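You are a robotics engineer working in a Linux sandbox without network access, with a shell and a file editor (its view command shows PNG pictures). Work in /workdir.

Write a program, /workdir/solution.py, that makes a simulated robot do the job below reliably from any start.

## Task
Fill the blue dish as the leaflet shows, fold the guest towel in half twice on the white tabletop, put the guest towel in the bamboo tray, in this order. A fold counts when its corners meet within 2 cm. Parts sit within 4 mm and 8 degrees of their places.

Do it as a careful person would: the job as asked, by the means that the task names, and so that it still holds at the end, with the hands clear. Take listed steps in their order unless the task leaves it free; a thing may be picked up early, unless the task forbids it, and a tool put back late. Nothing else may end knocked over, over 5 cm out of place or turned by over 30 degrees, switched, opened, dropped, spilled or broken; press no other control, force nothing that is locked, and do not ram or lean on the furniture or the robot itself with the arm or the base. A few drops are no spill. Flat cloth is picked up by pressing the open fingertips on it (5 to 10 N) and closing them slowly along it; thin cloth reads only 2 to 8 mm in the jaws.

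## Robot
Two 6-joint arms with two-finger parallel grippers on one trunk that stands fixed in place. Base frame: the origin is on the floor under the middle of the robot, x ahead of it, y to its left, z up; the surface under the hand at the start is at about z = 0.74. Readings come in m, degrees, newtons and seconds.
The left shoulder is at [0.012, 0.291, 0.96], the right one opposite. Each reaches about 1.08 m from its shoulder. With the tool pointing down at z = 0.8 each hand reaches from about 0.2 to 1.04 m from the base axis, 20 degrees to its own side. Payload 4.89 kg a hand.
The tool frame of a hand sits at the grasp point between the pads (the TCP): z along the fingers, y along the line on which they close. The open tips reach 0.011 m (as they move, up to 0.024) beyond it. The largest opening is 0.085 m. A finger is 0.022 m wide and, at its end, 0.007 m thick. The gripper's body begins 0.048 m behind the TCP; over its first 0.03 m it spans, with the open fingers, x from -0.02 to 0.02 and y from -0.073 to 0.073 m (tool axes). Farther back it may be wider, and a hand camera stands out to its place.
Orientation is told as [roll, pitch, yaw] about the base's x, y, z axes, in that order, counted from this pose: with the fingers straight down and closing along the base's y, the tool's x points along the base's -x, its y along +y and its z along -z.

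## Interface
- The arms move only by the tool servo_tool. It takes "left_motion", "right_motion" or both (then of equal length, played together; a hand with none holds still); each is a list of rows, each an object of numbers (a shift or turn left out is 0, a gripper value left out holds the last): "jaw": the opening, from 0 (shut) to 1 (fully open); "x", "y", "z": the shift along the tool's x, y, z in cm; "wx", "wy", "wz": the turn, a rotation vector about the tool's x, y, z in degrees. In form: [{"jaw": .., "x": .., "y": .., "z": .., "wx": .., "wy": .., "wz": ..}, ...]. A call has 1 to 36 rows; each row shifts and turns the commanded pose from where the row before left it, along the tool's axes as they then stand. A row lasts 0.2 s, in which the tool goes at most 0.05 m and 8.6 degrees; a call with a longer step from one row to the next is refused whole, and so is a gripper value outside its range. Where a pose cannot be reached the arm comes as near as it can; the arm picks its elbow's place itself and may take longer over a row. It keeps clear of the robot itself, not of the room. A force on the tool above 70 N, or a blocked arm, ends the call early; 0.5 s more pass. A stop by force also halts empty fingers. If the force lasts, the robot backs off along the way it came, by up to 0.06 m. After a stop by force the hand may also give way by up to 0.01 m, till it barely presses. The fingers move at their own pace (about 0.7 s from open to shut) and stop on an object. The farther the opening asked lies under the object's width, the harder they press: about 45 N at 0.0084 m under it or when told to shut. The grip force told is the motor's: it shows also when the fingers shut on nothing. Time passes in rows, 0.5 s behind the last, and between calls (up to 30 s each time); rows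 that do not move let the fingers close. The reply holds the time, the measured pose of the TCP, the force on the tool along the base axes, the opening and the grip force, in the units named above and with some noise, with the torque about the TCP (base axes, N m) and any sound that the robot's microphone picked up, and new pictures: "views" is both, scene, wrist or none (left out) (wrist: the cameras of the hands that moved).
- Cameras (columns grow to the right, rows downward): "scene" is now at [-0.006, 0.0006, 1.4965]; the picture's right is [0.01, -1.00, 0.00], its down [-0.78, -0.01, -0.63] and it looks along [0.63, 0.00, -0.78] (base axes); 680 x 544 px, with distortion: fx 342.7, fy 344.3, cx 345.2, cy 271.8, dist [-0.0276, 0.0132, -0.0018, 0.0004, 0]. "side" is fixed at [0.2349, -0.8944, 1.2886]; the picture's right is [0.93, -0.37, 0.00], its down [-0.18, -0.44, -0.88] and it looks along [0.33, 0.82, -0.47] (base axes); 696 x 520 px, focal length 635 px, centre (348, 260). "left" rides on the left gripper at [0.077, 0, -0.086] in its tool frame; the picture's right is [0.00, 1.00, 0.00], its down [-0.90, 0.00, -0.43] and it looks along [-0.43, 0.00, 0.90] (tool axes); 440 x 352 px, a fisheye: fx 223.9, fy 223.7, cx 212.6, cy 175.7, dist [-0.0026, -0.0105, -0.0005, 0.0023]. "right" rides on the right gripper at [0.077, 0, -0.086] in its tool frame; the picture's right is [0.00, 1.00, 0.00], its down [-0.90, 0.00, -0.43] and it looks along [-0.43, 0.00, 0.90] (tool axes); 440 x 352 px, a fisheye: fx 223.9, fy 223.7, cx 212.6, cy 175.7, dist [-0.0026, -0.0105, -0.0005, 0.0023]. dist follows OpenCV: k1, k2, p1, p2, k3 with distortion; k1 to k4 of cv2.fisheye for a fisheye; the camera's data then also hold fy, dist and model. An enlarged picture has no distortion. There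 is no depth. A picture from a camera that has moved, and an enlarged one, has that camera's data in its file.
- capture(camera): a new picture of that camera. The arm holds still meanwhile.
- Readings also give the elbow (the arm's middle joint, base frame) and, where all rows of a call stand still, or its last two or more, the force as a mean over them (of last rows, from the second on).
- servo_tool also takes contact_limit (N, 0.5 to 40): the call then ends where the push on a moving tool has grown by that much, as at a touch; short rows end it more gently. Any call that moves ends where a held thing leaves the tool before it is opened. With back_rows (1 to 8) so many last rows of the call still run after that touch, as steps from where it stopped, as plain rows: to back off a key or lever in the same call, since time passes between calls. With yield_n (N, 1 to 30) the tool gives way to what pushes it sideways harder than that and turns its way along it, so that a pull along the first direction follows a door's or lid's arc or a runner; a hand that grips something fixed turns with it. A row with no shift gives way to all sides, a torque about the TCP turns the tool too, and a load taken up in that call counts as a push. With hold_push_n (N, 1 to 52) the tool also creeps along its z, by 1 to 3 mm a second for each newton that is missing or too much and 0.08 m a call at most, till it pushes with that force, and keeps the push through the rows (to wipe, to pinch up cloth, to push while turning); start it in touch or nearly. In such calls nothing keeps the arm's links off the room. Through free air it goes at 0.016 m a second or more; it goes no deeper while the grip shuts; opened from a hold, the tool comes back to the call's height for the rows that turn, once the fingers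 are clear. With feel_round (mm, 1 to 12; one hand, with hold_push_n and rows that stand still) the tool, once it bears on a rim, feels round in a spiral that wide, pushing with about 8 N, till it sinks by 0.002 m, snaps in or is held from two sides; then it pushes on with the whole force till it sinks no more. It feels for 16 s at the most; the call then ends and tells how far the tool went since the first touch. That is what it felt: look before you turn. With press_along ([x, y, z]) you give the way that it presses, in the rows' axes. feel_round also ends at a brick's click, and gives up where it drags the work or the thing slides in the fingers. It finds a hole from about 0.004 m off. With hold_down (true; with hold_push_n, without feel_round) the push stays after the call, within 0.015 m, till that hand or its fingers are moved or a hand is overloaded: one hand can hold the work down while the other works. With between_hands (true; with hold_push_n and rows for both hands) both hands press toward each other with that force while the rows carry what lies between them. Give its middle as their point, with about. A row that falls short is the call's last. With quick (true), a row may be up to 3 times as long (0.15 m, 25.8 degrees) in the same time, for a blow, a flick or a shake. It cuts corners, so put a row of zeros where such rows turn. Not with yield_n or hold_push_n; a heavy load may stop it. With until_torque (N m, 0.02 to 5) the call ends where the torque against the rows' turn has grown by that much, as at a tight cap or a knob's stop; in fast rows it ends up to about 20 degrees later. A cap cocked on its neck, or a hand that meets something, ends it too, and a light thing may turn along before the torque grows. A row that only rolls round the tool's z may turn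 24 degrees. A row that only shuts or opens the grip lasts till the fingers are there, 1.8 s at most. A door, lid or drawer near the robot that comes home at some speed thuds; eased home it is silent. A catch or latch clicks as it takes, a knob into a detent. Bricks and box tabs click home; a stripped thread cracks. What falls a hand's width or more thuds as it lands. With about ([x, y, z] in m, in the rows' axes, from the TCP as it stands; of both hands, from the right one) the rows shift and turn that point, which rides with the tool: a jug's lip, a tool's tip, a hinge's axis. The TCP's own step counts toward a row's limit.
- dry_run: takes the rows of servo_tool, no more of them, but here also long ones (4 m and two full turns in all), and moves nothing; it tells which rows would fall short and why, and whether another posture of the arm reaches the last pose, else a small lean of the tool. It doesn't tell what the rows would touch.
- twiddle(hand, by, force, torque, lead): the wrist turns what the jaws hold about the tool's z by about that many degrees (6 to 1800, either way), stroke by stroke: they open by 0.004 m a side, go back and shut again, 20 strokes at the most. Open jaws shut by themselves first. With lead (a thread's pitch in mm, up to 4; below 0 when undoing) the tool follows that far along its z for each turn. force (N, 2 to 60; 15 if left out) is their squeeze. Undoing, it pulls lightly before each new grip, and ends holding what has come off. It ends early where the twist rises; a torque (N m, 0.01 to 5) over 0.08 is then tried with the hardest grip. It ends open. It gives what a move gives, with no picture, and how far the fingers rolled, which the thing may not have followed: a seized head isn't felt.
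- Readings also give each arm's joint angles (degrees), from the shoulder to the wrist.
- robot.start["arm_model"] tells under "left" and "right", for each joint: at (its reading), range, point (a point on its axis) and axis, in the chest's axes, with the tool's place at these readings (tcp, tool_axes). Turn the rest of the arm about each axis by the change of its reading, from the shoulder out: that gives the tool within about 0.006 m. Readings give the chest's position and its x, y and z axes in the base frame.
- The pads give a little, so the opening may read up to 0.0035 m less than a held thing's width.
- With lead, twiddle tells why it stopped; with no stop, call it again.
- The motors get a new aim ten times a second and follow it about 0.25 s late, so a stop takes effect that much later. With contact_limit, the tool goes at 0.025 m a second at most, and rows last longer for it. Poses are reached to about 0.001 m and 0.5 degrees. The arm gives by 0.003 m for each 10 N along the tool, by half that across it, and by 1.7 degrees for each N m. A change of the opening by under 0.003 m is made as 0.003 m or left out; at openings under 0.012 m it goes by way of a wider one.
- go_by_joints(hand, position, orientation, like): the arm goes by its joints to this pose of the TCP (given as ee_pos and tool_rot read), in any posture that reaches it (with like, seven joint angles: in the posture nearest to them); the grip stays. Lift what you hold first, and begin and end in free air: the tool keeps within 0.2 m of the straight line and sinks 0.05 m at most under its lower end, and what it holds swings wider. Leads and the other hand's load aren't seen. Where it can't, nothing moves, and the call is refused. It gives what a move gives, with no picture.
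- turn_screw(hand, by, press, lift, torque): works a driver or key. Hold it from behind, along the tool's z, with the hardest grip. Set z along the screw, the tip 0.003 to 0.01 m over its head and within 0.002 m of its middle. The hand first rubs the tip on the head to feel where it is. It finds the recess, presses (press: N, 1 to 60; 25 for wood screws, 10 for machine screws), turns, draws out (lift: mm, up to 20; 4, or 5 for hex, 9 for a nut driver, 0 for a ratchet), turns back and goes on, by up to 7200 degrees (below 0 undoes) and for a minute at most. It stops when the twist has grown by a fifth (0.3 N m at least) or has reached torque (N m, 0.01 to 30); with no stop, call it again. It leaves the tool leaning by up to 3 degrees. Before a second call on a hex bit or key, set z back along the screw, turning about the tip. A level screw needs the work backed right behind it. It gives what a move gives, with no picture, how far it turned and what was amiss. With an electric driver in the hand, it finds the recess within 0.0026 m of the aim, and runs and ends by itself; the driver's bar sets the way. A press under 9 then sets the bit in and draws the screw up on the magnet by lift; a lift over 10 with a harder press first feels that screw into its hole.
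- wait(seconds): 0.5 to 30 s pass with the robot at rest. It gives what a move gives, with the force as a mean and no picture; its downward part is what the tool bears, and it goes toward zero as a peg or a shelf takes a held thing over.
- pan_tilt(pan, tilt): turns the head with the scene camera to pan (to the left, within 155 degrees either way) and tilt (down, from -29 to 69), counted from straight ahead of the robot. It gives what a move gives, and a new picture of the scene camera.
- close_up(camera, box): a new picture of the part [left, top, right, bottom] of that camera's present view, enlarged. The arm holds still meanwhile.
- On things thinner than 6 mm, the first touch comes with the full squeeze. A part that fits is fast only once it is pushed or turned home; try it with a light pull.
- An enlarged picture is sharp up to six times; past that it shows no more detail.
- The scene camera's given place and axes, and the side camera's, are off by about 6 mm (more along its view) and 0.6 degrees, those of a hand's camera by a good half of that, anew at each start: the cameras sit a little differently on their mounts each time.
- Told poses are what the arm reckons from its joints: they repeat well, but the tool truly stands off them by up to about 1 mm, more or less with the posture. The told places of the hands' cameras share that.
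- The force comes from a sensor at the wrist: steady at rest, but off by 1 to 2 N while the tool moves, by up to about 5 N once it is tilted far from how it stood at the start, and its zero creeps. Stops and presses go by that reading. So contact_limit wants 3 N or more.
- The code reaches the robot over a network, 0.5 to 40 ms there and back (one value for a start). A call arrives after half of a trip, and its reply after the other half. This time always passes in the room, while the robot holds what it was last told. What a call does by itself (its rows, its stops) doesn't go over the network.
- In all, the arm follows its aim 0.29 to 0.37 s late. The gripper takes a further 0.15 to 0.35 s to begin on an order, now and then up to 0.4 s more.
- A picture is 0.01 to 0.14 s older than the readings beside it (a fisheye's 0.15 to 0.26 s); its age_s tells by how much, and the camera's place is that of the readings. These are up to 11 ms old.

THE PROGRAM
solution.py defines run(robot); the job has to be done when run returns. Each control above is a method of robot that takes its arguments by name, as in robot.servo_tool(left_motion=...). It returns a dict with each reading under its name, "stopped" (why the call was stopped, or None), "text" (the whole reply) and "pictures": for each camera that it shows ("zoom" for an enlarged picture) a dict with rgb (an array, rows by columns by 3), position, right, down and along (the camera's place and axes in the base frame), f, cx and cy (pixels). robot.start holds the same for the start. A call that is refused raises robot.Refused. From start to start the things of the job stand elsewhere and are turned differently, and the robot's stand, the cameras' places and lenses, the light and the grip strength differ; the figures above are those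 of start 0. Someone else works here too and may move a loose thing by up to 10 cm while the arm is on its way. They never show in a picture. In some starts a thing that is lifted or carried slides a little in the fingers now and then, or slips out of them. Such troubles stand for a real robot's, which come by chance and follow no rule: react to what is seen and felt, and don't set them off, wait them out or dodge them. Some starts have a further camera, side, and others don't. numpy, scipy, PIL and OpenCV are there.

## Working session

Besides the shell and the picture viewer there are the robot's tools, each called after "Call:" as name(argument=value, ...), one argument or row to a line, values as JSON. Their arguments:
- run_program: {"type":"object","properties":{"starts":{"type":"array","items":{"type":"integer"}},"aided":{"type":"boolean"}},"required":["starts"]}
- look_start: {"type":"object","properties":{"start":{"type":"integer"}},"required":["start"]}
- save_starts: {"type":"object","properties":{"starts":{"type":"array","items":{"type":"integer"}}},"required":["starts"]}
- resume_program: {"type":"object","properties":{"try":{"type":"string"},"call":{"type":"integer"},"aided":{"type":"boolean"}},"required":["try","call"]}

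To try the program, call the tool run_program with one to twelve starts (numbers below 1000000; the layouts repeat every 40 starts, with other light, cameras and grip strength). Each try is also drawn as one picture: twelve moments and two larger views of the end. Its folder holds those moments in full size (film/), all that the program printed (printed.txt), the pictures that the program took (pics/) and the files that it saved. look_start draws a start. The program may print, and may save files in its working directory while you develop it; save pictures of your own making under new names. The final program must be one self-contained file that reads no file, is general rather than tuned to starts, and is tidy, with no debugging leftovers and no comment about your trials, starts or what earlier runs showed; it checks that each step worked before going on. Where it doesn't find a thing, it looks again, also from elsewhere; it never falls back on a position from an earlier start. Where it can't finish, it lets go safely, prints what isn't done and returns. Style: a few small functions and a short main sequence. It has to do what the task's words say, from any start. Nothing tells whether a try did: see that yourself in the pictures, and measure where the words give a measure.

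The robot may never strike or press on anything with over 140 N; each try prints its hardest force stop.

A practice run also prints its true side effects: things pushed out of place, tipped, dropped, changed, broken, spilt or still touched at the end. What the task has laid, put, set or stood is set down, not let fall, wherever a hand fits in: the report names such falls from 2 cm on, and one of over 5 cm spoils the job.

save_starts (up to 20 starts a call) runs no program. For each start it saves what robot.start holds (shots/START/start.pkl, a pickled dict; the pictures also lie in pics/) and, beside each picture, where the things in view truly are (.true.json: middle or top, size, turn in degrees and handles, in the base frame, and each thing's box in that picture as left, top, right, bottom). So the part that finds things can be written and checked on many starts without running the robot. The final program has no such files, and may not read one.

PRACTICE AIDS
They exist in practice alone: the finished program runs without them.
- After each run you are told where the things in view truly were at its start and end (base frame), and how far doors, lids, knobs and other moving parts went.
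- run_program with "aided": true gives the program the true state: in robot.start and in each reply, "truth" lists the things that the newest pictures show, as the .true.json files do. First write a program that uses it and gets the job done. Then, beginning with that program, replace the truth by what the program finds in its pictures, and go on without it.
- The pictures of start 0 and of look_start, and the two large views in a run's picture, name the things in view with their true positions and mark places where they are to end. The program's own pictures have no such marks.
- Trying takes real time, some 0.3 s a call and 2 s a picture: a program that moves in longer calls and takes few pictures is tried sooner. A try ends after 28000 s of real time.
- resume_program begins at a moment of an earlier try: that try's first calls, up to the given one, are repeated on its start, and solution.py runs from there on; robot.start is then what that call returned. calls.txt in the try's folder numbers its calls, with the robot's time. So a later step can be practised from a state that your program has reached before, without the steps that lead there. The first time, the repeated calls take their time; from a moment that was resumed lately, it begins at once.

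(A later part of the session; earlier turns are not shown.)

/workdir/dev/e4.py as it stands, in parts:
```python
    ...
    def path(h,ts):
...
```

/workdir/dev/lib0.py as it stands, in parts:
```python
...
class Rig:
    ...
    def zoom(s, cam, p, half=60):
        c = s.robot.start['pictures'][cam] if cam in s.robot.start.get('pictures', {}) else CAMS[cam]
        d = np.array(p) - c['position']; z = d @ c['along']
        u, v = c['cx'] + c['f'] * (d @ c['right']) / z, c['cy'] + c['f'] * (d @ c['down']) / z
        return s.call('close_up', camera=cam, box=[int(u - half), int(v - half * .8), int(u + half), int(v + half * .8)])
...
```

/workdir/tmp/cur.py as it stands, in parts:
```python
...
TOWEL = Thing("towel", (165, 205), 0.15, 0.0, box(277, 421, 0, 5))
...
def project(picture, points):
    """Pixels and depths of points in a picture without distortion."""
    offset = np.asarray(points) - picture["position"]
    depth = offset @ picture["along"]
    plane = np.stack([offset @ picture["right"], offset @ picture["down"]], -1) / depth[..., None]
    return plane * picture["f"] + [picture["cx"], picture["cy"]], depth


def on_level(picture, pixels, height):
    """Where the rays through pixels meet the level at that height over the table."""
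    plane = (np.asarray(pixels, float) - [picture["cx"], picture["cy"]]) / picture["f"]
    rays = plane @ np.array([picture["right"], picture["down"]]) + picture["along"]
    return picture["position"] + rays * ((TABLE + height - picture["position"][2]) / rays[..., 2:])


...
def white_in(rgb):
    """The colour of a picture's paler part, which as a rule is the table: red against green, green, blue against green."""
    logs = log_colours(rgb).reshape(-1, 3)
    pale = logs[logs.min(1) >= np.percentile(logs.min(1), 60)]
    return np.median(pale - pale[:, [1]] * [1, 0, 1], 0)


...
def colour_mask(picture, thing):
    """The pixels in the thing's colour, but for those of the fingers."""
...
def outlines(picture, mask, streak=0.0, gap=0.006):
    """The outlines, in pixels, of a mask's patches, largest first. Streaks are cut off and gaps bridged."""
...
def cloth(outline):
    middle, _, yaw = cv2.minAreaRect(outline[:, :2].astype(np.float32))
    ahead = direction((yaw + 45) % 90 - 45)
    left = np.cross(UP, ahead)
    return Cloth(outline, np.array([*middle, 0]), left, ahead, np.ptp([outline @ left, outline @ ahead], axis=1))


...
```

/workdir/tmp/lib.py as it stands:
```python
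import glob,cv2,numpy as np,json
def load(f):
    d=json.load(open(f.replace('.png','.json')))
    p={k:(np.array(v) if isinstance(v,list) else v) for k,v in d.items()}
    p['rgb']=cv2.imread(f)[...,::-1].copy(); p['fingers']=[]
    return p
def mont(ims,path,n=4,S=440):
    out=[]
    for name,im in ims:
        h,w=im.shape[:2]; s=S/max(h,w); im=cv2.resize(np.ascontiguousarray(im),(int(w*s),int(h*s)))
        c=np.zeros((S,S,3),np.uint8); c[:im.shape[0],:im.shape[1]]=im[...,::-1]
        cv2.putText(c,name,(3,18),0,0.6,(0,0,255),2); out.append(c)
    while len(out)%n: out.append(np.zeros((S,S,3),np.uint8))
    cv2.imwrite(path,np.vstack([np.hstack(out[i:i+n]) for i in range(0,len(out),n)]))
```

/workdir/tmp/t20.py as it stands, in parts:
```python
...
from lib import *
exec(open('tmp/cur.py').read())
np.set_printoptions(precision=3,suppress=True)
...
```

Call:
run_program(
  starts=[541,542,543,544,545,546,547,548,549,550,551,552],
)

```text
start 541: the program ran to its end; ended at 427 s after 222 calls; force stops 0; side effects: none; picture: runs/051_start541/film.png
truly, at the start (base frame, m): guest dish middle [0.452, -0.224, 0.748], turned -104.0 degrees; slatted drainer middle [0.666, -0.186, 0.748], turned -87.0 degrees; guest soap middle [0.661, -0.357, 0.751], turned 178.0 degrees; guest nailbrush middle [0.564, -0.313, 0.754], turned -117.0 degrees; guest towel middle [0.611, 0.094, 0.743], its own corners [[0.462, 0.307, 0.743], [0.478, -0.114, 0.743], [0.754, -0.114, 0.743], [0.737, 0.307, 0.743]], 100% lying open; white tabletop top [0.72, 0.1, 0.74], turned -90.0 degrees; bamboo tray top [0.58, 0.485, 0.745], turned -90.0 degrees; leaflet middle [0.902, -0.272, 0.873], turned -88.0 degrees; bamboo tray middle [0.58, 0.485, 0.751],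 turned -90.0 degrees
truly, at the end (base frame, m): guest dish middle [0.452, -0.224, 0.748], turned -104.0 degrees; slatted drainer middle [0.458, -0.201, 0.753], turned 77.0 degrees; guest soap middle [0.458, -0.202, 0.773], turned -104.0 degrees; guest nailbrush middle [0.441, -0.272, 0.759], turned -104.0 degrees; guest towel middle [0.581, 0.49, 0.758], its own corners [[0.523, 0.385, 0.769], [0.528, 0.387, 0.748], [0.526, 0.387, 0.754], [0.531, 0.381, 0.757]], 27% lying open; white tabletop top [0.72, 0.1, 0.74], turned -90.0 degrees; bamboo tray top [0.58, 0.485, 0.745], turned -90.0 degrees; bamboo tray middle [0.58, 0.485, 0.751], turned -90.0 degrees
Trying again: stopped in row 7 (right hand): the held thing left the tool; the commanded pose is now the measured one
Trying again: the drainer is not in the fingers

start 542: the program ran to its end; ended at 391 s after 195 calls; force stops 0; side effects: none; picture: runs/051_start542/film.png
truly, at the start (base frame, m): guest dish middle [0.785, -0.329, 0.748], turned 87.0 degrees; slatted drainer middle [0.66, -0.325, 0.748], turned -92.0 degrees; guest soap middle [0.564, -0.277, 0.751], turned -83.0 degrees; guest nailbrush middle [0.674, -0.494, 0.754], turned -74.0 degrees; guest towel middle [0.609, 0.013, 0.743], its own corners [[0.446, 0.215, 0.743], [0.49, -0.203, 0.743], [0.766, -0.185, 0.743], [0.721, 0.234, 0.743]], 100% lying open; white tabletop top [0.77, 0.0, 0.74], turned -90.0 degrees; bamboo tray top [0.63, 0.385, 0.745], turned -90.0 degrees; leaflet middle [0.958, -0.362, 0.873], turned -95.0 degrees; bamboo tray middle [0.63, 0.385, 0.751], turned -90.0 degrees
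truly, at the end (base frame, m): guest dish middle [0.785, -0.329, 0.748], turned 87.0 degrees; slatted drainer middle [0.783, -0.352, 0.753], turned -94.0 degrees; guest soap middle [0.783, -0.353, 0.773], turned 86.0 degrees; guest nailbrush middle [0.788, -0.28, 0.759], turned 86.0 degrees; guest towel middle [0.624, 0.391, 0.758], its own corners [[0.555, 0.296, 0.767], [0.557, 0.294, 0.748], [0.555, 0.294, 0.754], [0.561, 0.288, 0.759]], 26% lying open; white tabletop top [0.77, 0.0, 0.74], turned -90.0 degrees; bamboo tray top [0.63, 0.385, 0.745], turned -90.0 degrees

start 543: the program ran to its end; ended at 539 s after 286 calls; force stops 0; side effects: none; picture: runs/051_start543/film.png
truly, at the start (base frame, m): guest dish middle [0.624, -0.201, 0.748], turned 14.0 degrees; slatted drainer middle [0.602, -0.356, 0.748], turned 46.0 degrees; guest soap middle [0.793, -0.194, 0.751], turned 108.0 degrees; guest nailbrush middle [0.499, -0.237, 0.754], turned -147.0 degrees; guest towel middle [0.64, 0.149, 0.743], its own corners [[0.472, 0.348, 0.743], [0.525, -0.07, 0.743], [0.8, -0.046, 0.743], [0.747, 0.372, 0.743]], 100% lying open; white tabletop top [0.77, 0.15, 0.74], turned -90.0 degrees; bamboo tray top [0.63, 0.535, 0.745], turned -90.0 degrees
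truly, at the end (base frame, m): guest dish middle [0.625, -0.201, 0.748], turned 14.0 degrees; slatted drainer middle [0.602, -0.207, 0.753], turned 14.0 degrees; guest soap middle [0.603, -0.207, 0.773], turned -166.0 degrees; guest nailbrush middle [0.672, -0.189, 0.759], turned -165.0 degrees; guest towel middle [0.623, 0.539, 0.757], its own corners [[0.556, 0.441, 0.771], [0.556, 0.444, 0.748], [0.555, 0.444, 0.755], [0.561, 0.435, 0.761]], 26% lying open; white tabletop top [0.77, 0.15, 0.74], turned -90.0 degrees; bamboo tray top [0.63, 0.535, 0.745], turned -90.0 degrees; bamboo tray middle [0.63, 0.535, 0.751], turned -90.0 degrees
Trying again: the drainer is not in the fingers
Trying again: stopped in row 5 (right hand): the held thing left the tool; the commanded pose is now the measured one
Trying again: stopped in row 6 (right hand): the held thing left the tool; the commanded pose is now the measured one
Trying again: the drainer is not in the fingers
Trying again: stopped in row 6 (right hand): the held thing left the tool; the commanded pose is now the measured one

start 544: the program ran to its end; ended at 411 s after 205 calls; force stops 0; side effects: none; picture: runs/051_start544/film.png
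truly, at the start (base frame, m): guest dish middle [0.531, -0.17, 0.748], turned -92.0 degrees; slatted drainer middle [0.633, -0.167, 0.748], turned 16.0 degrees; guest soap middle [0.753, -0.264, 0.751], turned 154.0 degrees; guest nailbrush middle [0.792, -0.37, 0.754], turned -98.0 degrees; guest towel middle [0.69, 0.099, 0.743], its own corners [[0.522, 0.298, 0.743], [0.575, -0.12, 0.743], [0.85, -0.096, 0.743], [0.797, 0.322, 0.743]], 100% lying open; white tabletop top [0.82, 0.1, 0.74], turned -90.0 degrees; bamboo tray top [0.68, 0.485, 0.745], turned -90.0 degrees; leaflet middle [0.975, -0.09, 0.873], turned -87.0 degrees; bamboo tray middle [0.68, 0.485, 0.751], turned -90.0 degrees
truly, at the end (base frame, m): guest dish middle [0.529, -0.17, 0.748], turned -90.0 degrees; slatted drainer middle [0.53, -0.147, 0.753], turned 90.0 degrees; guest soap middle [0.531, -0.146, 0.773], turned -90.0 degrees; guest nailbrush middle [0.529, -0.219, 0.759], turned -90.0 degrees; guest towel middle [0.671, 0.483, 0.758], its own corners [[0.604, 0.389, 0.77], [0.606, 0.385, 0.748], [0.604, 0.385, 0.754], [0.61, 0.379, 0.757]], 26% lying open; white tabletop top [0.82, 0.1, 0.74], turned -90.0 degrees; bamboo tray top [0.68, 0.485, 0.745], turned -90.0 degrees
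Trying again: the nailbrush is not in the fingers

start 545: the program ran to its end; ended at 408 s after 213 calls; force stops 0; side effects: none; picture: runs/051_start545/film.png
truly, at the start (base frame, m): guest dish middle [0.662, -0.459, 0.748], turned 129.0 degrees; slatted drainer middle [0.798, -0.221, 0.748], turned -179.0 degrees; guest soap middle [0.773, -0.456, 0.751], turned -87.0 degrees; guest nailbrush middle [0.704, -0.313, 0.754], turned 32.0 degrees; guest towel middle [0.778, 0.035, 0.743], its own corners [[0.594, 0.22, 0.743], [0.681, -0.192, 0.743], [0.953, -0.146, 0.743], [0.866, 0.266, 0.743]], 100% lying open; white tabletop top [0.87, 0.05, 0.74], turned -90.0 degrees; bamboo tray top [0.73, 0.435, 0.745], turned -90.0 degrees
truly, at the end (base frame, m): guest dish middle [0.662, -0.459, 0.748], turned 129.0 degrees; slatted drainer middle [0.677, -0.478, 0.753], turned 128.0 degrees; guest soap middle [0.678, -0.478, 0.773], turned -51.0 degrees; guest nailbrush middle [0.633, -0.423, 0.759], turned -51.0 degrees; guest towel middle [0.721, 0.437, 0.757], its own corners [[0.648, 0.341, 0.768], [0.655, 0.344, 0.748], [0.651, 0.344, 0.754], [0.653, 0.335, 0.759]], 27% lying open; white tabletop top [0.87, 0.05, 0.74], turned -90.0 degrees; bamboo tray top [0.73, 0.435, 0.745], turned -90.0 degrees

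start 546: the program ran to its end; ended at 397 s after 213 calls; force stops 0; side effects: none; picture: runs/051_start546/film.png
truly, at the start (base frame, m): guest dish middle [0.544, -0.211, 0.748], turned -109.0 degrees; slatted drainer middle [0.759, -0.184, 0.748], turned -96.0 degrees; guest soap middle [0.606, -0.404, 0.751], turned -106.0 degrees; guest nailbrush middle [0.703, -0.327, 0.754], turned -98.0 degrees; guest towel middle [0.663, 0.121, 0.743], its own corners [[0.482, 0.308, 0.743], [0.562, -0.105, 0.743], [0.835, -0.062, 0.743], [0.755, 0.35, 0.743]], 100% lying open; white tabletop top [0.82, 0.1, 0.74], turned -90.0 degrees; bamboo tray top [0.68, 0.485, 0.745], turned -90.0 degrees
truly, at the end (base frame, m): guest dish middle [0.544, -0.211, 0.748], turned -109.0 degrees; slatted drainer middle [0.553, -0.189, 0.753], turned -109.0 degrees; guest soap middle [0.552, -0.19, 0.773], turned -109.0 degrees; guest nailbrush middle [0.528, -0.257, 0.759], turned -109.0 degrees; guest towel middle [0.671, 0.493, 0.758], its own corners [[0.599, 0.403, 0.769], [0.602, 0.399, 0.748], [0.6, 0.398, 0.754], [0.602, 0.395, 0.759]], 27% lying open; white tabletop top [0.82, 0.1, 0.74], turned -90.0 degrees; bamboo tray top [0.68, 0.485, 0.745], turned -90.0 degrees
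Trying again: stopped in row 6 (right hand): the held thing left the tool; the commanded pose is now the measured one

start 547: the program ran to its end; ended at 395 s after 205 calls; force stops 0; side effects: none; picture: runs/051_start547/film.png
truly, at the start (base frame, m): guest dish middle [0.635, -0.36, 0.748], turned 36.0 degrees; slatted drainer middle [0.816, -0.369, 0.748], turned 109.0 degrees; guest soap middle [0.744, -0.552, 0.751], turned -148.0 degrees; guest nailbrush middle [0.924, -0.408, 0.754], turned 76.0 degrees; guest towel middle [0.769, -0.07, 0.743], its own corners [[0.606, 0.132, 0.743], [0.65, -0.286, 0.743], [0.926, -0.268, 0.743], [0.881, 0.151, 0.743]], 100% lying open; white tabletop top [0.87, -0.05, 0.74], turned -90.0 degrees; bamboo tray top [0.73, 0.335, 0.745], turned -90.0 degrees; bamboo tray middle [0.73, 0.335, 0.751], turned -90.0 degrees
truly, at the end (base frame, m): guest dish middle [0.635, -0.36, 0.748], turned 36.0 degrees; slatted drainer middle [0.615, -0.374, 0.753], turned -143.0 degrees; guest soap middle [0.616, -0.374, 0.773], turned -144.0 degrees; guest nailbrush middle [0.674, -0.331, 0.759], turned 37.0 degrees; guest towel middle [0.724, 0.341, 0.758], its own corners [[0.651, 0.252, 0.767], [0.657, 0.244, 0.748], [0.655, 0.245, 0.754], [0.656, 0.242, 0.76]], 27% lying open; white tabletop top [0.87, -0.05, 0.74], turned -90.0 degrees; bamboo tray top [0.73, 0.335, 0.745], turned -90.0 degrees
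Trying again: stopped in row 8 (right hand): the held thing left the tool; the commanded pose is now the measured one

start 548: the program ran to its end; ended at 380 s after 196 calls; force stops 0; side effects: none; picture: runs/051_start548/film.png
truly, at the start (base frame, m): guest dish middle [0.578, -0.376, 0.748], turned 35.0 degrees; slatted drainer middle [0.757, -0.329, 0.748], turned -88.0 degrees; guest soap middle [0.574, -0.163, 0.751], turned 75.0 degrees; guest nailbrush middle [0.785, -0.155, 0.754], turned 83.0 degrees; guest towel middle [0.624, 0.115, 0.743], its own corners [[0.462, 0.318, 0.743], [0.504, -0.101, 0.743], [0.78, -0.084, 0.743], [0.737, 0.335, 0.743]], 100% lying open; white tabletop top [0.77, 0.1, 0.74], turned -90.0 degrees; bamboo tray top [0.63, 0.485, 0.745], turned -90.0 degrees; leaflet middle [0.971, -0.251, 0.873], turned -85.0 degrees; bamboo tray middle [0.63, 0.485, 0.751], turned -90.0 degrees
truly, at the end (base frame, m): guest dish middle [0.578, -0.376, 0.748], turned 35.0 degrees; slatted drainer middle [0.559, -0.389, 0.753], turned 36.0 degrees; guest soap middle [0.56, -0.39, 0.773], turned 36.0 degrees; guest nailbrush middle [0.619, -0.348, 0.759], turned 35.0 degrees; guest towel middle [0.627, 0.488, 0.757], its own corners [[0.565, 0.385, 0.769], [0.566, 0.389, 0.748], [0.564, 0.387, 0.754], [0.572, 0.382, 0.758]], 27% lying open; white tabletop top [0.77, 0.1, 0.74], turned -90.0 degrees; bamboo tray top [0.63, 0.485, 0.745], turned -90.0 degrees; bamboo tray middle [0.63, 0.485, 0.751], turned -90.0 degrees

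start 549: the program ran to its end; ended at 379 s after 196 calls; force stops 0; side effects: none; picture: runs/051_start549/film.png
truly, at the start (base frame, m): guest dish middle [0.7, -0.219, 0.748], turned -179.0 degrees; slatted drainer middle [0.679, -0.347, 0.748], turned -47.0 degrees; guest soap middle [0.524, -0.363, 0.751], turned 116.0 degrees; guest nailbrush middle [0.842, -0.27, 0.754], turned 154.0 degrees; guest towel middle [0.721, 0.068, 0.743], its own corners [[0.562, 0.274, 0.743], [0.598, -0.146, 0.743], [0.874, -0.133, 0.743], [0.837, 0.286, 0.743]], 100% lying open; white tabletop top [0.82, 0.1, 0.74], turned -90.0 degrees; bamboo tray top [0.68, 0.485, 0.745], turned -90.0 degrees; leaflet middle [1.021, -0.224, 0.873], turned -96.0 degrees
truly, at the end (base frame, m): guest dish middle [0.7, -0.219, 0.748], turned -179.0 degrees; slatted drainer middle [0.724, -0.219, 0.753], turned 0.0 degrees; guest soap middle [0.724, -0.22, 0.773], turned -180.0 degrees; guest nailbrush middle [0.652, -0.219, 0.759], turned -180.0 degrees; guest towel middle [0.676, 0.497, 0.758], its own corners [[0.614, 0.4, 0.769], [0.614, 0.397, 0.748], [0.612, 0.395, 0.754], [0.619, 0.394, 0.759]], 25% lying open; white tabletop top [0.82, 0.1, 0.74], turned -90.0 degrees; bamboo tray top [0.68, 0.485, 0.745], turned -90.0 degrees

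start 550: the program ran to its end; ended at 378 s after 199 calls; force stops 0; side effects: none; picture: runs/051_start550/film.png
truly, at the start (base frame, m): guest dish middle [0.611, -0.289, 0.748], turned 53.0 degrees; slatted drainer middle [0.743, -0.172, 0.748], turned -81.0 degrees; guest soap middle [0.838, -0.215, 0.751], turned 20.0 degrees; guest nailbrush middle [0.733, -0.35, 0.754], turned 156.0 degrees; guest towel middle [0.757, 0.11, 0.743], its own corners [[0.576, 0.297, 0.743], [0.656, -0.116, 0.743], [0.929, -0.073, 0.743], [0.849, 0.339, 0.743]], 100% lying open; white tabletop top [0.87, 0.1, 0.74], turned -90.0 degrees; bamboo tray top [0.73, 0.485, 0.745], turned -90.0 degrees; bamboo tray middle [0.73, 0.485, 0.751], turned -90.0 degrees
truly, at the end (base frame, m): guest dish middle [0.611, -0.289, 0.748], turned 53.0 degrees; slatted drainer middle [0.597, -0.307, 0.753], turned 52.0 degrees; guest soap middle [0.598, -0.307, 0.773], turned 53.0 degrees; guest nailbrush middle [0.639, -0.252, 0.759], turned -127.0 degrees; guest towel middle [0.721, 0.481, 0.758], its own corners [[0.651, 0.391, 0.769], [0.654, 0.383, 0.748], [0.653, 0.384, 0.754], [0.655, 0.38, 0.759]], 26% lying open; white tabletop top [0.87, 0.1, 0.74], turned -90.0 degrees; bamboo tray top [0.73, 0.485, 0.745], turned -90.0 degrees

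start 551: the program ran to its end; ended at 415 s after 203 calls; force stops 0; side effects: none; picture: runs/051_start551/film.png
truly, at the start (base frame, m): guest dish middle [0.726, -0.316, 0.748], turned 90.0 degrees; slatted drainer middle [0.845, -0.295, 0.748], turned -24.0 degrees; guest soap middle [0.869, -0.437, 0.751], turned 94.0 degrees; guest nailbrush middle [0.651, -0.442, 0.754], turned 26.0 degrees; guest towel middle [0.762, 0.008, 0.743], its own corners [[0.571, 0.186, 0.743], [0.673, -0.223, 0.743], [0.944, -0.166, 0.743], [0.842, 0.242, 0.743]], 100% lying open; white tabletop top [0.87, 0.0, 0.74], turned -90.0 degrees; bamboo tray top [0.73, 0.385, 0.745], turned -90.0 degrees; bamboo tray middle [0.73, 0.385, 0.751], turned -90.0 degrees
truly, at the end (base frame, m): guest dish middle [0.726, -0.316, 0.748], turned 90.0 degrees; slatted drainer middle [0.725, -0.339, 0.753], turned -90.0 degrees; guest soap middle [0.725, -0.34, 0.773], turned 91.0 degrees; guest nailbrush middle [0.726, -0.267, 0.759], turned -90.0 degrees; guest towel middle [0.725, 0.386, 0.757], its own corners [[0.657, 0.286, 0.768], [0.662, 0.29, 0.748], [0.659, 0.29, 0.754], [0.664, 0.281, 0.757]], 27% lying open; white tabletop top [0.87, 0.0, 0.74], turned -90.0 degrees; bamboo tray top [0.73, 0.385, 0.745], turned -90.0 degrees
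Trying again: stopped in row 5 (right hand): the held thing left the tool; the commanded pose is now the measured one

start 552: the program ran to its end; ended at 380 s after 192 calls; force stops 0; side effects: none; picture: runs/051_start552/film.png
truly, at the start (base frame, m): guest dish middle [0.668, -0.23, 0.748], turned -77.0 degrees; slatted drainer middle [0.812, -0.156, 0.748], turned 179.0 degrees; guest soap middle [0.792, -0.274, 0.751], turned 105.0 degrees; guest nailbrush middle [0.78, -0.386, 0.754], turned 131.0 degrees; guest towel middle [0.72, 0.116, 0.743], its own corners [[0.543, 0.307, 0.743], [0.614, -0.108, 0.743], [0.888, -0.072, 0.743], [0.817, 0.343, 0.743]], 100% lying open; white tabletop top [0.82, 0.1, 0.74], turned -90.0 degrees; bamboo tray top [0.68, 0.485, 0.745], turned -90.0 degrees; leaflet middle [1.013, -0.165, 0.873], turned -101.0 degrees; bamboo tray middle [0.68, 0.485, 0.751], turned -90.0 degrees
truly, at the end (base frame, m): guest dish middle [0.668, -0.23, 0.748], turned -77.0 degrees; slatted drainer middle [0.664, -0.206, 0.753], turned 103.0 degrees; guest soap middle [0.664, -0.208, 0.773], turned 104.0 degrees; guest nailbrush middle [0.68, -0.277, 0.759], turned 103.0 degrees; guest towel middle [0.679, 0.495, 0.758], its own corners [[0.617, 0.396, 0.768], [0.618, 0.394, 0.748], [0.617, 0.395, 0.754], [0.624, 0.389, 0.758]], 26% lying open; white tabletop top [0.82, 0.1, 0.74], turned -90.0 degrees; bamboo tray top [0.68, 0.485, 0.745], turned -90.0 degrees
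```

```bash
cd /workdir; cat > tmp/ends.py <<'E'
import sys; sys.path.insert(0,'tmp')
from lib import *
ims=[]
for d in sorted(sum([glob.glob(f'runs/{r}_*') for r in sys.argv[1:]],[])):
    fs=sorted(glob.glob(d+'/pics/*zoom.png')); P=[json.load(open(f[:-3]+'json'))['position'] for f in fs]
    k=next((i for i,p in enumerate(P) if p[1]>0.25 and p[2]<1.4),len(P))
    j=[i for i in range(k) if P[i][2]<1.4][-2]
    a=load(fs[j])['rgb']; h,w=a.shape[:2]; b=load(fs[-1])['rgb']; H,W=b.shape[:2]
    ims+=[(d[-3:],a[int(h*.25):,int(w*.15):int(w*.9)]),('',b[int(H*.25):int(H*.8),int(W*.22):int(W*.78)])]
mont(ims,'tmp/a.png',12,135)
E
python3 tmp/ends.py 050 051
```

```text
(no output)
```

View /workdir/tmp/a.png

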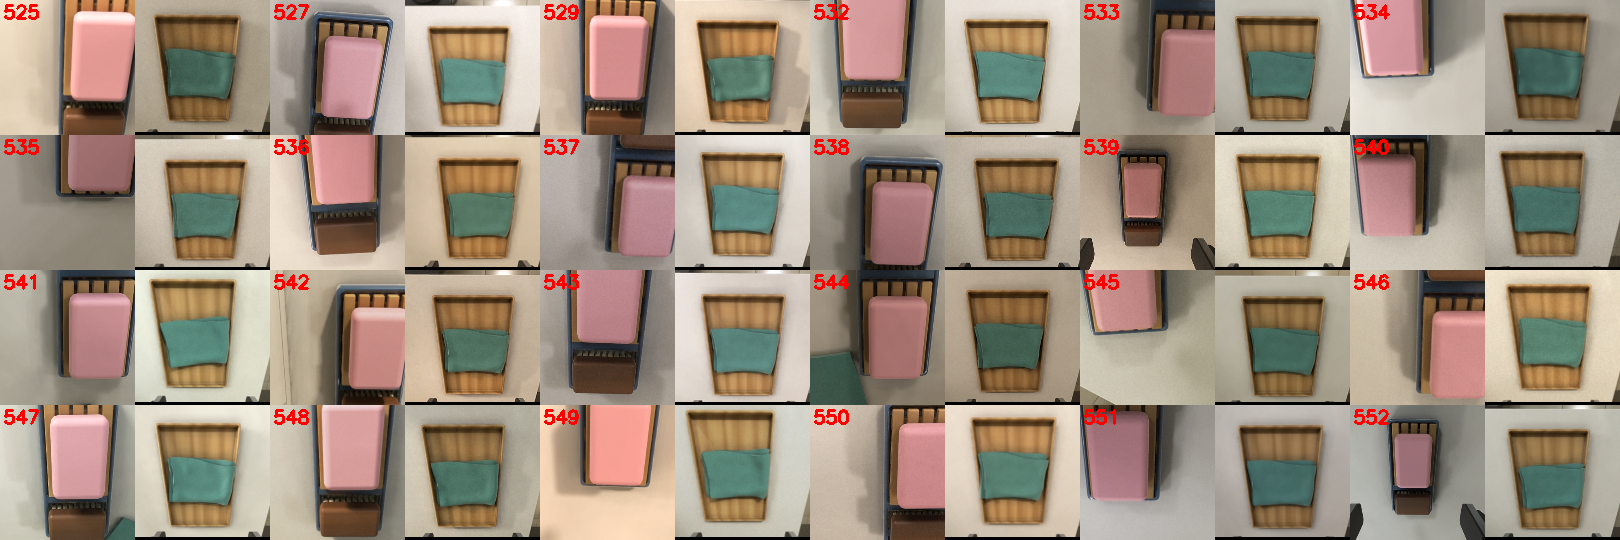

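Call:
run_program(
  starts=[553,554,555,556,557,558,559,560,561,562,563,564],
)

```text
start 553: the program ran to its end; ended at 546 s after 268 calls; force stops 0; side effects: none; picture: runs/052_start553/film.png
truly, at the start (base frame, m): guest dish middle [0.657, -0.506, 0.748], turned -157.0 degrees; slatted drainer middle [0.683, -0.37, 0.748], turned 116.0 degrees; guest soap middle [0.86, -0.365, 0.751], turned 81.0 degrees; guest nailbrush middle [0.596, -0.322, 0.754], turned 89.0 degrees; guest towel middle [0.727, -0.062, 0.743], its own corners [[0.557, 0.136, 0.743], [0.613, -0.281, 0.743], [0.888, -0.255, 0.743], [0.832, 0.162, 0.743]], 100% lying open; white tabletop top [0.87, -0.05, 0.74], turned -90.0 degrees; bamboo tray top [0.73, 0.335, 0.745], turned -90.0 degrees; bamboo tray middle [0.73, 0.335, 0.751], turned -90.0 degrees
truly, at the end (base frame, m): guest dish middle [0.658, -0.507, 0.748], turned -157.0 degrees; slatted drainer middle [0.679, -0.499, 0.753], turned -157.0 degrees; guest soap middle [0.679, -0.498, 0.773], turned 23.0 degrees; guest nailbrush middle [0.613, -0.526, 0.759], turned 23.0 degrees; guest towel middle [0.724, 0.34, 0.757], its own corners [[0.66, 0.242, 0.769], [0.66, 0.241, 0.748], [0.658, 0.24, 0.754], [0.666, 0.235, 0.758]], 26% lying open; white tabletop top [0.87, -0.05, 0.74], turned -90.0 degrees; bamboo tray top [0.73, 0.335, 0.745], turned -90.0 degrees
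Trying again: the drainer has slipped out
Trying again: stopped in row 6 (right hand): the held thing left the tool; the commanded pose is now the measured one

start 554: the program ran to its end; ended at 388 s after 203 calls; force stops 0; side effects: none; picture: runs/052_start554/film.png
truly, at the start (base frame, m): guest dish middle [0.662, -0.357, 0.748], turned -24.0 degrees; slatted drainer middle [0.679, -0.214, 0.748], turned -58.0 degrees; guest soap middle [0.887, -0.266, 0.751], turned -16.0 degrees; guest nailbrush middle [0.856, -0.177, 0.754], turned 1.0 degrees; guest towel middle [0.726, 0.108, 0.743], its own corners [[0.547, 0.297, 0.743], [0.623, -0.117, 0.743], [0.897, -0.077, 0.743], [0.82, 0.337, 0.743]], 100% lying open; white tabletop top [0.87, 0.1, 0.74], turned -90.0 degrees; bamboo tray top [0.73, 0.485, 0.745], turned -90.0 degrees
truly, at the end (base frame, m): guest dish middle [0.662, -0.357, 0.748], turned -24.0 degrees; slatted drainer middle [0.641, -0.348, 0.753], turned -23.0 degrees; guest soap middle [0.64, -0.348, 0.773], turned -24.0 degrees; guest nailbrush middle [0.708, -0.377, 0.759], turned -23.0 degrees; guest towel middle [0.723, 0.483, 0.757], its own corners [[0.656, 0.39, 0.769], [0.659, 0.382, 0.748], [0.657, 0.381, 0.753], [0.66, 0.381, 0.759]], 26% lying open; white tabletop top [0.87, 0.1, 0.74], turned -90.0 degrees; bamboo tray top [0.73, 0.485, 0.745], turned -90.0 degrees
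Trying again: the soap is not in the fingers

start 555: the program ran to its end; ended at 374 s after 196 calls; force stops 0; side effects: none; picture: runs/052_start555/film.png
truly, at the start (base frame, m): guest dish middle [0.597, -0.226, 0.748], turned -102.0 degrees; slatted drainer middle [0.746, -0.206, 0.748], turned -23.0 degrees; guest soap middle [0.761, -0.342, 0.751], turned 130.0 degrees; guest nailbrush middle [0.502, -0.273, 0.754], turned 65.0 degrees; guest towel middle [0.666, 0.095, 0.743], its own corners [[0.497, 0.293, 0.743], [0.551, -0.124, 0.743], [0.827, -0.099, 0.743], [0.772, 0.318, 0.743]], 100% lying open; white tabletop top [0.82, 0.1, 0.74], turned -90.0 degrees; bamboo tray top [0.68, 0.485, 0.745], turned -90.0 degrees; bamboo tray middle [0.68, 0.485, 0.751], turned -90.0 degrees; leaflet middle [1.001, -0.14, 0.873], turned -80.0 degrees
truly, at the end (base frame, m): guest dish middle [0.597, -0.226, 0.748], turned -102.0 degrees; slatted drainer middle [0.602, -0.202, 0.753], turned 78.0 degrees; guest soap middle [0.601, -0.203, 0.773], turned -102.0 degrees; guest nailbrush middle [0.587, -0.273, 0.759], turned 78.0 degrees; guest towel middle [0.667, 0.495, 0.759], its own corners [[0.591, 0.409, 0.768], [0.597, 0.4, 0.748], [0.594, 0.404, 0.754], [0.597, 0.399, 0.758]], 26% lying open; white tabletop top [0.82, 0.1, 0.74], turned -90.0 degrees; bamboo tray top [0.68, 0.485, 0.745], turned -90.0 degrees

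start 556: the program ran to its end; ended at 362 s after 195 calls; force stops 0; side effects: none; picture: runs/052_start556/film.png
truly, at the start (base frame, m): guest dish middle [0.617, -0.319, 0.748], turned 86.0 degrees; slatted drainer middle [0.725, -0.22, 0.748], turned -99.0 degrees; guest soap middle [0.821, -0.251, 0.751], turned -12.0 degrees; guest nailbrush middle [0.719, -0.356, 0.754], turned 16.0 degrees; guest towel middle [0.746, 0.125, 0.743], its own corners [[0.568, 0.315, 0.743], [0.642, -0.099, 0.743], [0.916, -0.061, 0.743], [0.841, 0.353, 0.743]], 100% lying open; white tabletop top [0.87, 0.1, 0.74], turned -90.0 degrees; bamboo tray top [0.73, 0.485, 0.745], turned -90.0 degrees; bamboo tray middle [0.73, 0.485, 0.751], turned -90.0 degrees
truly, at the end (base frame, m): guest dish middle [0.617, -0.319, 0.748], turned 86.0 degrees; slatted drainer middle [0.616, -0.343, 0.753], turned -94.0 degrees; guest soap middle [0.616, -0.342, 0.773], turned 86.0 degrees; guest nailbrush middle [0.621, -0.272, 0.759], turned 86.0 degrees; guest towel middle [0.722, 0.486, 0.757], its own corners [[0.651, 0.39, 0.767], [0.658, 0.391, 0.748], [0.654, 0.39, 0.754], [0.654, 0.383, 0.759]], 27% lying open; white tabletop top [0.87, 0.1, 0.74], turned -90.0 degrees; bamboo tray top [0.73, 0.485, 0.745], turned -90.0 degrees

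start 557: the program ran to its end; ended at 380 s after 190 calls; force stops 0; side effects: none; picture: runs/052_start557/film.png
truly, at the start (base frame, m): guest dish middle [0.641, -0.168, 0.748], turned -8.0 degrees; slatted drainer middle [0.841, -0.218, 0.748], turned -97.0 degrees; guest soap middle [0.617, -0.346, 0.751], turned 93.0 degrees; guest nailbrush middle [0.812, -0.394, 0.754], turned -108.0 degrees; guest towel middle [0.747, 0.12, 0.743], its own corners [[0.574, 0.314, 0.743], [0.637, -0.102, 0.743], [0.912, -0.07, 0.743], [0.848, 0.345, 0.743]], 100% lying open; white tabletop top [0.87, 0.1, 0.74], turned -90.0 degrees; bamboo tray top [0.73, 0.485, 0.745], turned -90.0 degrees
truly, at the end (base frame, m): guest dish middle [0.641, -0.168, 0.748], turned -8.0 degrees; slatted drainer middle [0.618, -0.164, 0.753], turned 172.0 degrees; guest soap middle [0.618, -0.165, 0.773], turned 172.0 degrees; guest nailbrush middle [0.69, -0.174, 0.759], turned 173.0 degrees; guest towel middle [0.723, 0.495, 0.758], its own corners [[0.651, 0.401, 0.767], [0.658, 0.398, 0.748], [0.657, 0.398, 0.754], [0.657, 0.394, 0.76]], 26% lying open; white tabletop top [0.87, 0.1, 0.74], turned -90.0 degrees; bamboo tray top [0.73, 0.485, 0.745], turned -90.0 degrees

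start 558: the program ran to its end; ended at 394 s after 203 calls; force stops 0; side effects: none; picture: runs/052_start558/film.png
truly, at the start (base frame, m): guest dish middle [0.528, -0.249, 0.748], turned 73.0 degrees; slatted drainer middle [0.706, -0.116, 0.748], turned -28.0 degrees; guest soap middle [0.802, -0.223, 0.751], turned 135.0 degrees; guest nailbrush middle [0.749, -0.311, 0.754], turned -98.0 degrees; guest towel middle [0.724, 0.155, 0.743], its own corners [[0.56, 0.358, 0.743], [0.604, -0.061, 0.743], [0.879, -0.043, 0.743], [0.836, 0.375, 0.743]], 100% lying open; white tabletop top [0.82, 0.15, 0.74], turned -90.0 degrees; bamboo tray top [0.68, 0.535, 0.745], turned -90.0 degrees; bamboo tray middle [0.68, 0.535, 0.751], turned -90.0 degrees
truly, at the end (base frame, m): guest dish middle [0.528, -0.249, 0.748], turned 73.0 degrees; slatted drainer middle [0.522, -0.27, 0.753], turned 73.0 degrees; guest soap middle [0.522, -0.272, 0.773], turned -107.0 degrees; guest nailbrush middle [0.541, -0.203, 0.759], turned -106.0 degrees; guest towel middle [0.676, 0.542, 0.758], its own corners [[0.61, 0.444, 0.768], [0.618, 0.441, 0.748], [0.616, 0.443, 0.754], [0.616, 0.438, 0.759]], 27% lying open; white tabletop top [0.82, 0.15, 0.74], turned -90.0 degrees; bamboo tray top [0.68, 0.535, 0.745], turned -90.0 degrees; bamboo tray middle [0.68, 0.535, 0.751], turned -90.0 degrees
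Trying again: stopped in row 6 (right hand): the held thing left the tool; the commanded pose is now the measured one

start 559: the program ran to its end; ended at 421 s after 205 calls; force stops 0; side effects: none; picture: runs/052_start559/film.png
truly, at the start (base frame, m): guest dish middle [0.611, -0.368, 0.748], turned -141.0 degrees; slatted drainer middle [0.581, -0.512, 0.748], turned 87.0 degrees; guest soap middle [0.767, -0.479, 0.751], turned 141.0 degrees; guest nailbrush middle [0.735, -0.316, 0.754], turned -178.0 degrees; guest towel middle [0.626, -0.036, 0.743], its own corners [[0.452, 0.158, 0.743], [0.517, -0.258, 0.743], [0.792, -0.226, 0.743], [0.726, 0.19, 0.743]], 100% lying open; white tabletop top [0.77, -0.05, 0.74], turned -90.0 degrees; bamboo tray top [0.63, 0.335, 0.745], turned -90.0 degrees; bamboo tray middle [0.63, 0.335, 0.751], turned -90.0 degrees
truly, at the end (base frame, m): guest dish middle [0.611, -0.368, 0.748], turned -141.0 degrees; slatted drainer middle [0.631, -0.352, 0.753], turned -141.0 degrees; guest soap middle [0.63, -0.352, 0.773], turned -141.0 degrees; guest nailbrush middle [0.573, -0.398, 0.759], turned -141.0 degrees; guest towel middle [0.624, 0.34, 0.757], its own corners [[0.556, 0.242, 0.768], [0.562, 0.243, 0.748], [0.558, 0.243, 0.754], [0.561, 0.236, 0.758]], 26% lying open; white tabletop top [0.77, -0.05, 0.74], turned -90.0 degrees; bamboo tray top [0.63, 0.335, 0.745], turned -90.0 degrees
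Trying again: the drainer is not in the fingers

start 560: the program ran to its end; ended at 407 s after 206 calls; force stops 0; side effects: none; picture: runs/052_start560/film.png
truly, at the start (base frame, m): guest dish middle [0.462, -0.348, 0.748], turned -84.0 degrees; slatted drainer middle [0.561, -0.303, 0.748], turned 93.0 degrees; guest soap middle [0.716, -0.311, 0.751], turned -67.0 degrees; guest nailbrush middle [0.64, -0.495, 0.754], turned -67.0 degrees; guest towel middle [0.637, 0.018, 0.743], its own corners [[0.47, 0.218, 0.743], [0.522, -0.2, 0.743], [0.797, -0.177, 0.743], [0.745, 0.24, 0.743]], 100% lying open; white tabletop top [0.72, 0.0, 0.74], turned -90.0 degrees; bamboo tray top [0.58, 0.385, 0.745], turned -90.0 degrees; bamboo tray middle [0.58, 0.385, 0.751], turned -90.0 degrees
truly, at the end (base frame, m): guest dish middle [0.462, -0.348, 0.748], turned -84.0 degrees; slatted drainer middle [0.46, -0.326, 0.753], turned 96.0 degrees; guest soap middle [0.461, -0.325, 0.773], turned -84.0 degrees; guest nailbrush middle [0.468, -0.395, 0.759], turned -84.0 degrees; guest towel middle [0.576, 0.382, 0.757], its own corners [[0.511, 0.286, 0.768], [0.52, 0.279, 0.75], [0.518, 0.28, 0.756], [0.517, 0.278, 0.764]], 27% lying open; white tabletop top [0.72, 0.0, 0.74], turned -90.0 degrees; bamboo tray top [0.58, 0.385, 0.745], turned -90.0 degrees
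Trying again: stopped in row 6 (right hand): the held thing left the tool; the commanded pose is now the measured one

start 561: the program ran to its end; ended at 402 s after 195 calls; force stops 0; side effects: none; picture: runs/052_start561/film.png
truly, at the start (base frame, m): guest dish middle [0.625, -0.335, 0.748], turned -80.0 degrees; slatted drainer middle [0.762, -0.271, 0.748], turned -36.0 degrees; guest soap middle [0.811, -0.5, 0.751], turned 130.0 degrees; guest nailbrush middle [0.854, -0.27, 0.754], turned 165.0 degrees; guest towel middle [0.74, -0.001, 0.743], its own corners [[0.571, 0.198, 0.743], [0.625, -0.22, 0.743], [0.9, -0.196, 0.743], [0.847, 0.222, 0.743]], 100% lying open; white tabletop top [0.87, 0.0, 0.74], turned -90.0 degrees; bamboo tray top [0.73, 0.385, 0.745], turned -90.0 degrees; bamboo tray middle [0.73, 0.385, 0.751], turned -90.0 degrees; leaflet middle [1.016, -0.327, 0.873], turned -93.0 degrees
truly, at the end (base frame, m): guest dish middle [0.625, -0.335, 0.748], turned -80.0 degrees; slatted drainer middle [0.621, -0.311, 0.753], turned -81.0 degrees; guest soap middle [0.622, -0.312, 0.773], turned 99.0 degrees; guest nailbrush middle [0.633, -0.381, 0.759], turned 99.0 degrees; guest towel middle [0.731, 0.387, 0.757], its own corners [[0.673, 0.282, 0.77], [0.678, 0.285, 0.748], [0.676, 0.283, 0.754], [0.678, 0.279, 0.763]], 27% lying open; white tabletop top [0.87, 0.0, 0.74], turned -90.0 degrees; bamboo tray top [0.73, 0.385, 0.745], turned -90.0 degrees

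start 562: the program ran to its end; ended at 426 s after 222 calls; force stops 0; side effects: none; picture: runs/052_start562/film.png
truly, at the start (base frame, m): guest dish middle [0.537, -0.417, 0.748], turned 70.0 degrees; slatted drainer middle [0.785, -0.249, 0.748], turned 144.0 degrees; guest soap middle [0.5, -0.276, 0.751], turned -163.0 degrees; guest nailbrush middle [0.673, -0.313, 0.754], turned -122.0 degrees; guest towel middle [0.599, 0.076, 0.743], its own corners [[0.439, 0.281, 0.743], [0.477, -0.138, 0.743], [0.753, -0.124, 0.743], [0.715, 0.295, 0.743]], 100% lying open; white tabletop top [0.77, 0.05, 0.74], turned -90.0 degrees; bamboo tray top [0.63, 0.435, 0.745], turned -90.0 degrees; bamboo tray middle [0.63, 0.435, 0.751], turned -90.0 degrees; leaflet middle [0.975, -0.161, 0.873], turned -96.0 degrees
truly, at the end (base frame, m): guest dish middle [0.537, -0.417, 0.748], turned 70.0 degrees; slatted drainer middle [0.528, -0.439, 0.753], turned -110.0 degrees; guest soap middle [0.531, -0.437, 0.773], turned -110.0 degrees; guest nailbrush middle [0.554, -0.372, 0.759], turned -110.0 degrees; guest towel middle [0.623, 0.437, 0.758], its own corners [[0.544, 0.357, 0.768], [0.554, 0.338, 0.748], [0.551, 0.34, 0.754], [0.553, 0.339, 0.759]], 27% lying open; white tabletop top [0.77, 0.05, 0.74], turned -90.0 degrees; bamboo tray top [0.63, 0.435, 0.745], turned -90.0 degrees
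Trying again: stopped in row 5 (right hand): the held thing left the tool; the commanded pose is now the measured one

start 563: the program ran to its end; ended at 409 s after 212 calls; force stops 0; side effects: none; picture: runs/052_start563/film.png
truly, at the start (base frame, m): guest dish middle [0.579, -0.284, 0.748], turned -170.0 degrees; slatted drainer middle [0.806, -0.357, 0.748], turned -49.0 degrees; guest soap middle [0.757, -0.528, 0.751], turned -43.0 degrees; guest nailbrush middle [0.772, -0.256, 0.754], turned -41.0 degrees; guest towel middle [0.69, -0.001, 0.743], its own corners [[0.521, 0.198, 0.743], [0.575, -0.22, 0.743], [0.85, -0.196, 0.743], [0.797, 0.222, 0.743]], 100% lying open; white tabletop top [0.82, 0.0, 0.74], turned -90.0 degrees; bamboo tray top [0.68, 0.385, 0.745], turned -90.0 degrees; bamboo tray middle [0.68, 0.385, 0.751], turned -90.0 degrees
truly, at the end (base frame, m): guest dish middle [0.579, -0.284, 0.748], turned -170.0 degrees; slatted drainer middle [0.604, -0.28, 0.753], turned 10.0 degrees; guest soap middle [0.604, -0.28, 0.773], turned 10.0 degrees; guest nailbrush middle [0.532, -0.292, 0.759], turned 10.0 degrees; guest towel middle [0.674, 0.391, 0.758], its own corners [[0.602, 0.299, 0.768], [0.605, 0.295, 0.748], [0.604, 0.296, 0.754], [0.609, 0.291, 0.758]], 26% lying open; white tabletop top [0.82, 0.0, 0.74], turned -90.0 degrees; bamboo tray top [0.68, 0.385, 0.745], turned -90.0 degrees
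Trying again: stopped in row 6 (right hand): the held thing left the tool; the commanded pose is now the measured one

start 564: the program ran to its end; ended at 414 s after 210 calls; force stops 0; side effects: none; picture: runs/052_start564/film.png
truly, at the start (base frame, m): guest dish middle [0.627, -0.428, 0.748], turned 171.0 degrees; slatted drainer middle [0.768, -0.341, 0.748], turned 93.0 degrees; guest soap middle [0.868, -0.37, 0.751], turned -74.0 degrees; guest nailbrush middle [0.72, -0.527, 0.754], turned 33.0 degrees; guest towel middle [0.715, -0.028, 0.743], its own corners [[0.554, 0.176, 0.743], [0.594, -0.243, 0.743], [0.87, -0.227, 0.743], [0.829, 0.191, 0.743]], 100% lying open; white tabletop top [0.87, -0.05, 0.74], turned -90.0 degrees; bamboo tray top [0.73, 0.335, 0.745], turned -90.0 degrees; bamboo tray middle [0.73, 0.335, 0.751], turned -90.0 degrees
truly, at the end (base frame, m): guest dish middle [0.627, -0.428, 0.748], turned 171.0 degrees; slatted drainer middle [0.651, -0.432, 0.753], turned -9.0 degrees; guest soap middle [0.65, -0.432, 0.773], turned -9.0 degrees; guest nailbrush middle [0.579, -0.421, 0.759], turned -9.0 degrees; guest towel middle [0.725, 0.339, 0.757], its own corners [[0.657, 0.244, 0.768], [0.659, 0.242, 0.748], [0.658, 0.24, 0.754], [0.662, 0.236, 0.758]], 26% lying open; white tabletop top [0.87, -0.05, 0.74], turned -90.0 degrees; bamboo tray top [0.73, 0.335, 0.745], turned -90.0 degrees
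Trying again: the drainer is not in the fingers
```

```bash
cd /workdir; cat > tmp/tv2.py <<'E'
import sys; sys.path.insert(0,'tmp')
from lib import *
exec(open('tmp/cur.py').read())
ims=[]
for d in sys.argv[1:]:
    for f in sorted(glob.glob(f'runs/{d}/pics/*zoom.png'))[-17:]:
        p=load(f)
        if not 1.08<p['position'][2]<1.16 : continue
        p['white']=white_in(p['rgb'])
        o=outlines(p,colour_mask(p,TOWEL))
        if not o: continue
        t=cloth(on_level(p,o[0],0.01)*[1,1,0])
        if t.extent[1]>0.2: continue
        R=0.24 if t.extent[0]>0.3 else 0.14
        g=np.mgrid[R*.6:-R*.6:-R/250,R:-R:-R/250]
        P=np.stack([g[0]+t.middle[0],g[1]+t.middle[1],0*g[0]+0.755],-1)
        im=cv2.remap(p['rgb'],project(p,P)[0].astype(np.float32),None,cv2.INTER_CUBIC)
        ims.append((d[-3:]+' '+f[-12:-9]+' %.0f %.0f'%tuple(t.extent*1000),im))
out=[]
for n,im in ims:
    im=np.ascontiguousarray(im[:300,:500,::-1]); cv2.putText(im,n,(3,18),0,0.6,(0,0,255),2); out.append(cv2.resize(im,(400,240)))
while len(out)%4: out.append(out[0]*0)
cv2.imwrite('tmp/a.png',np.vstack([np.hstack(out[i:i+4]) for i in range(0,len(out),4)]))
E
python3 tmp/tv2.py 052_start562 048_start522 052_start563 052_start555
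```

```text
(no output)
```

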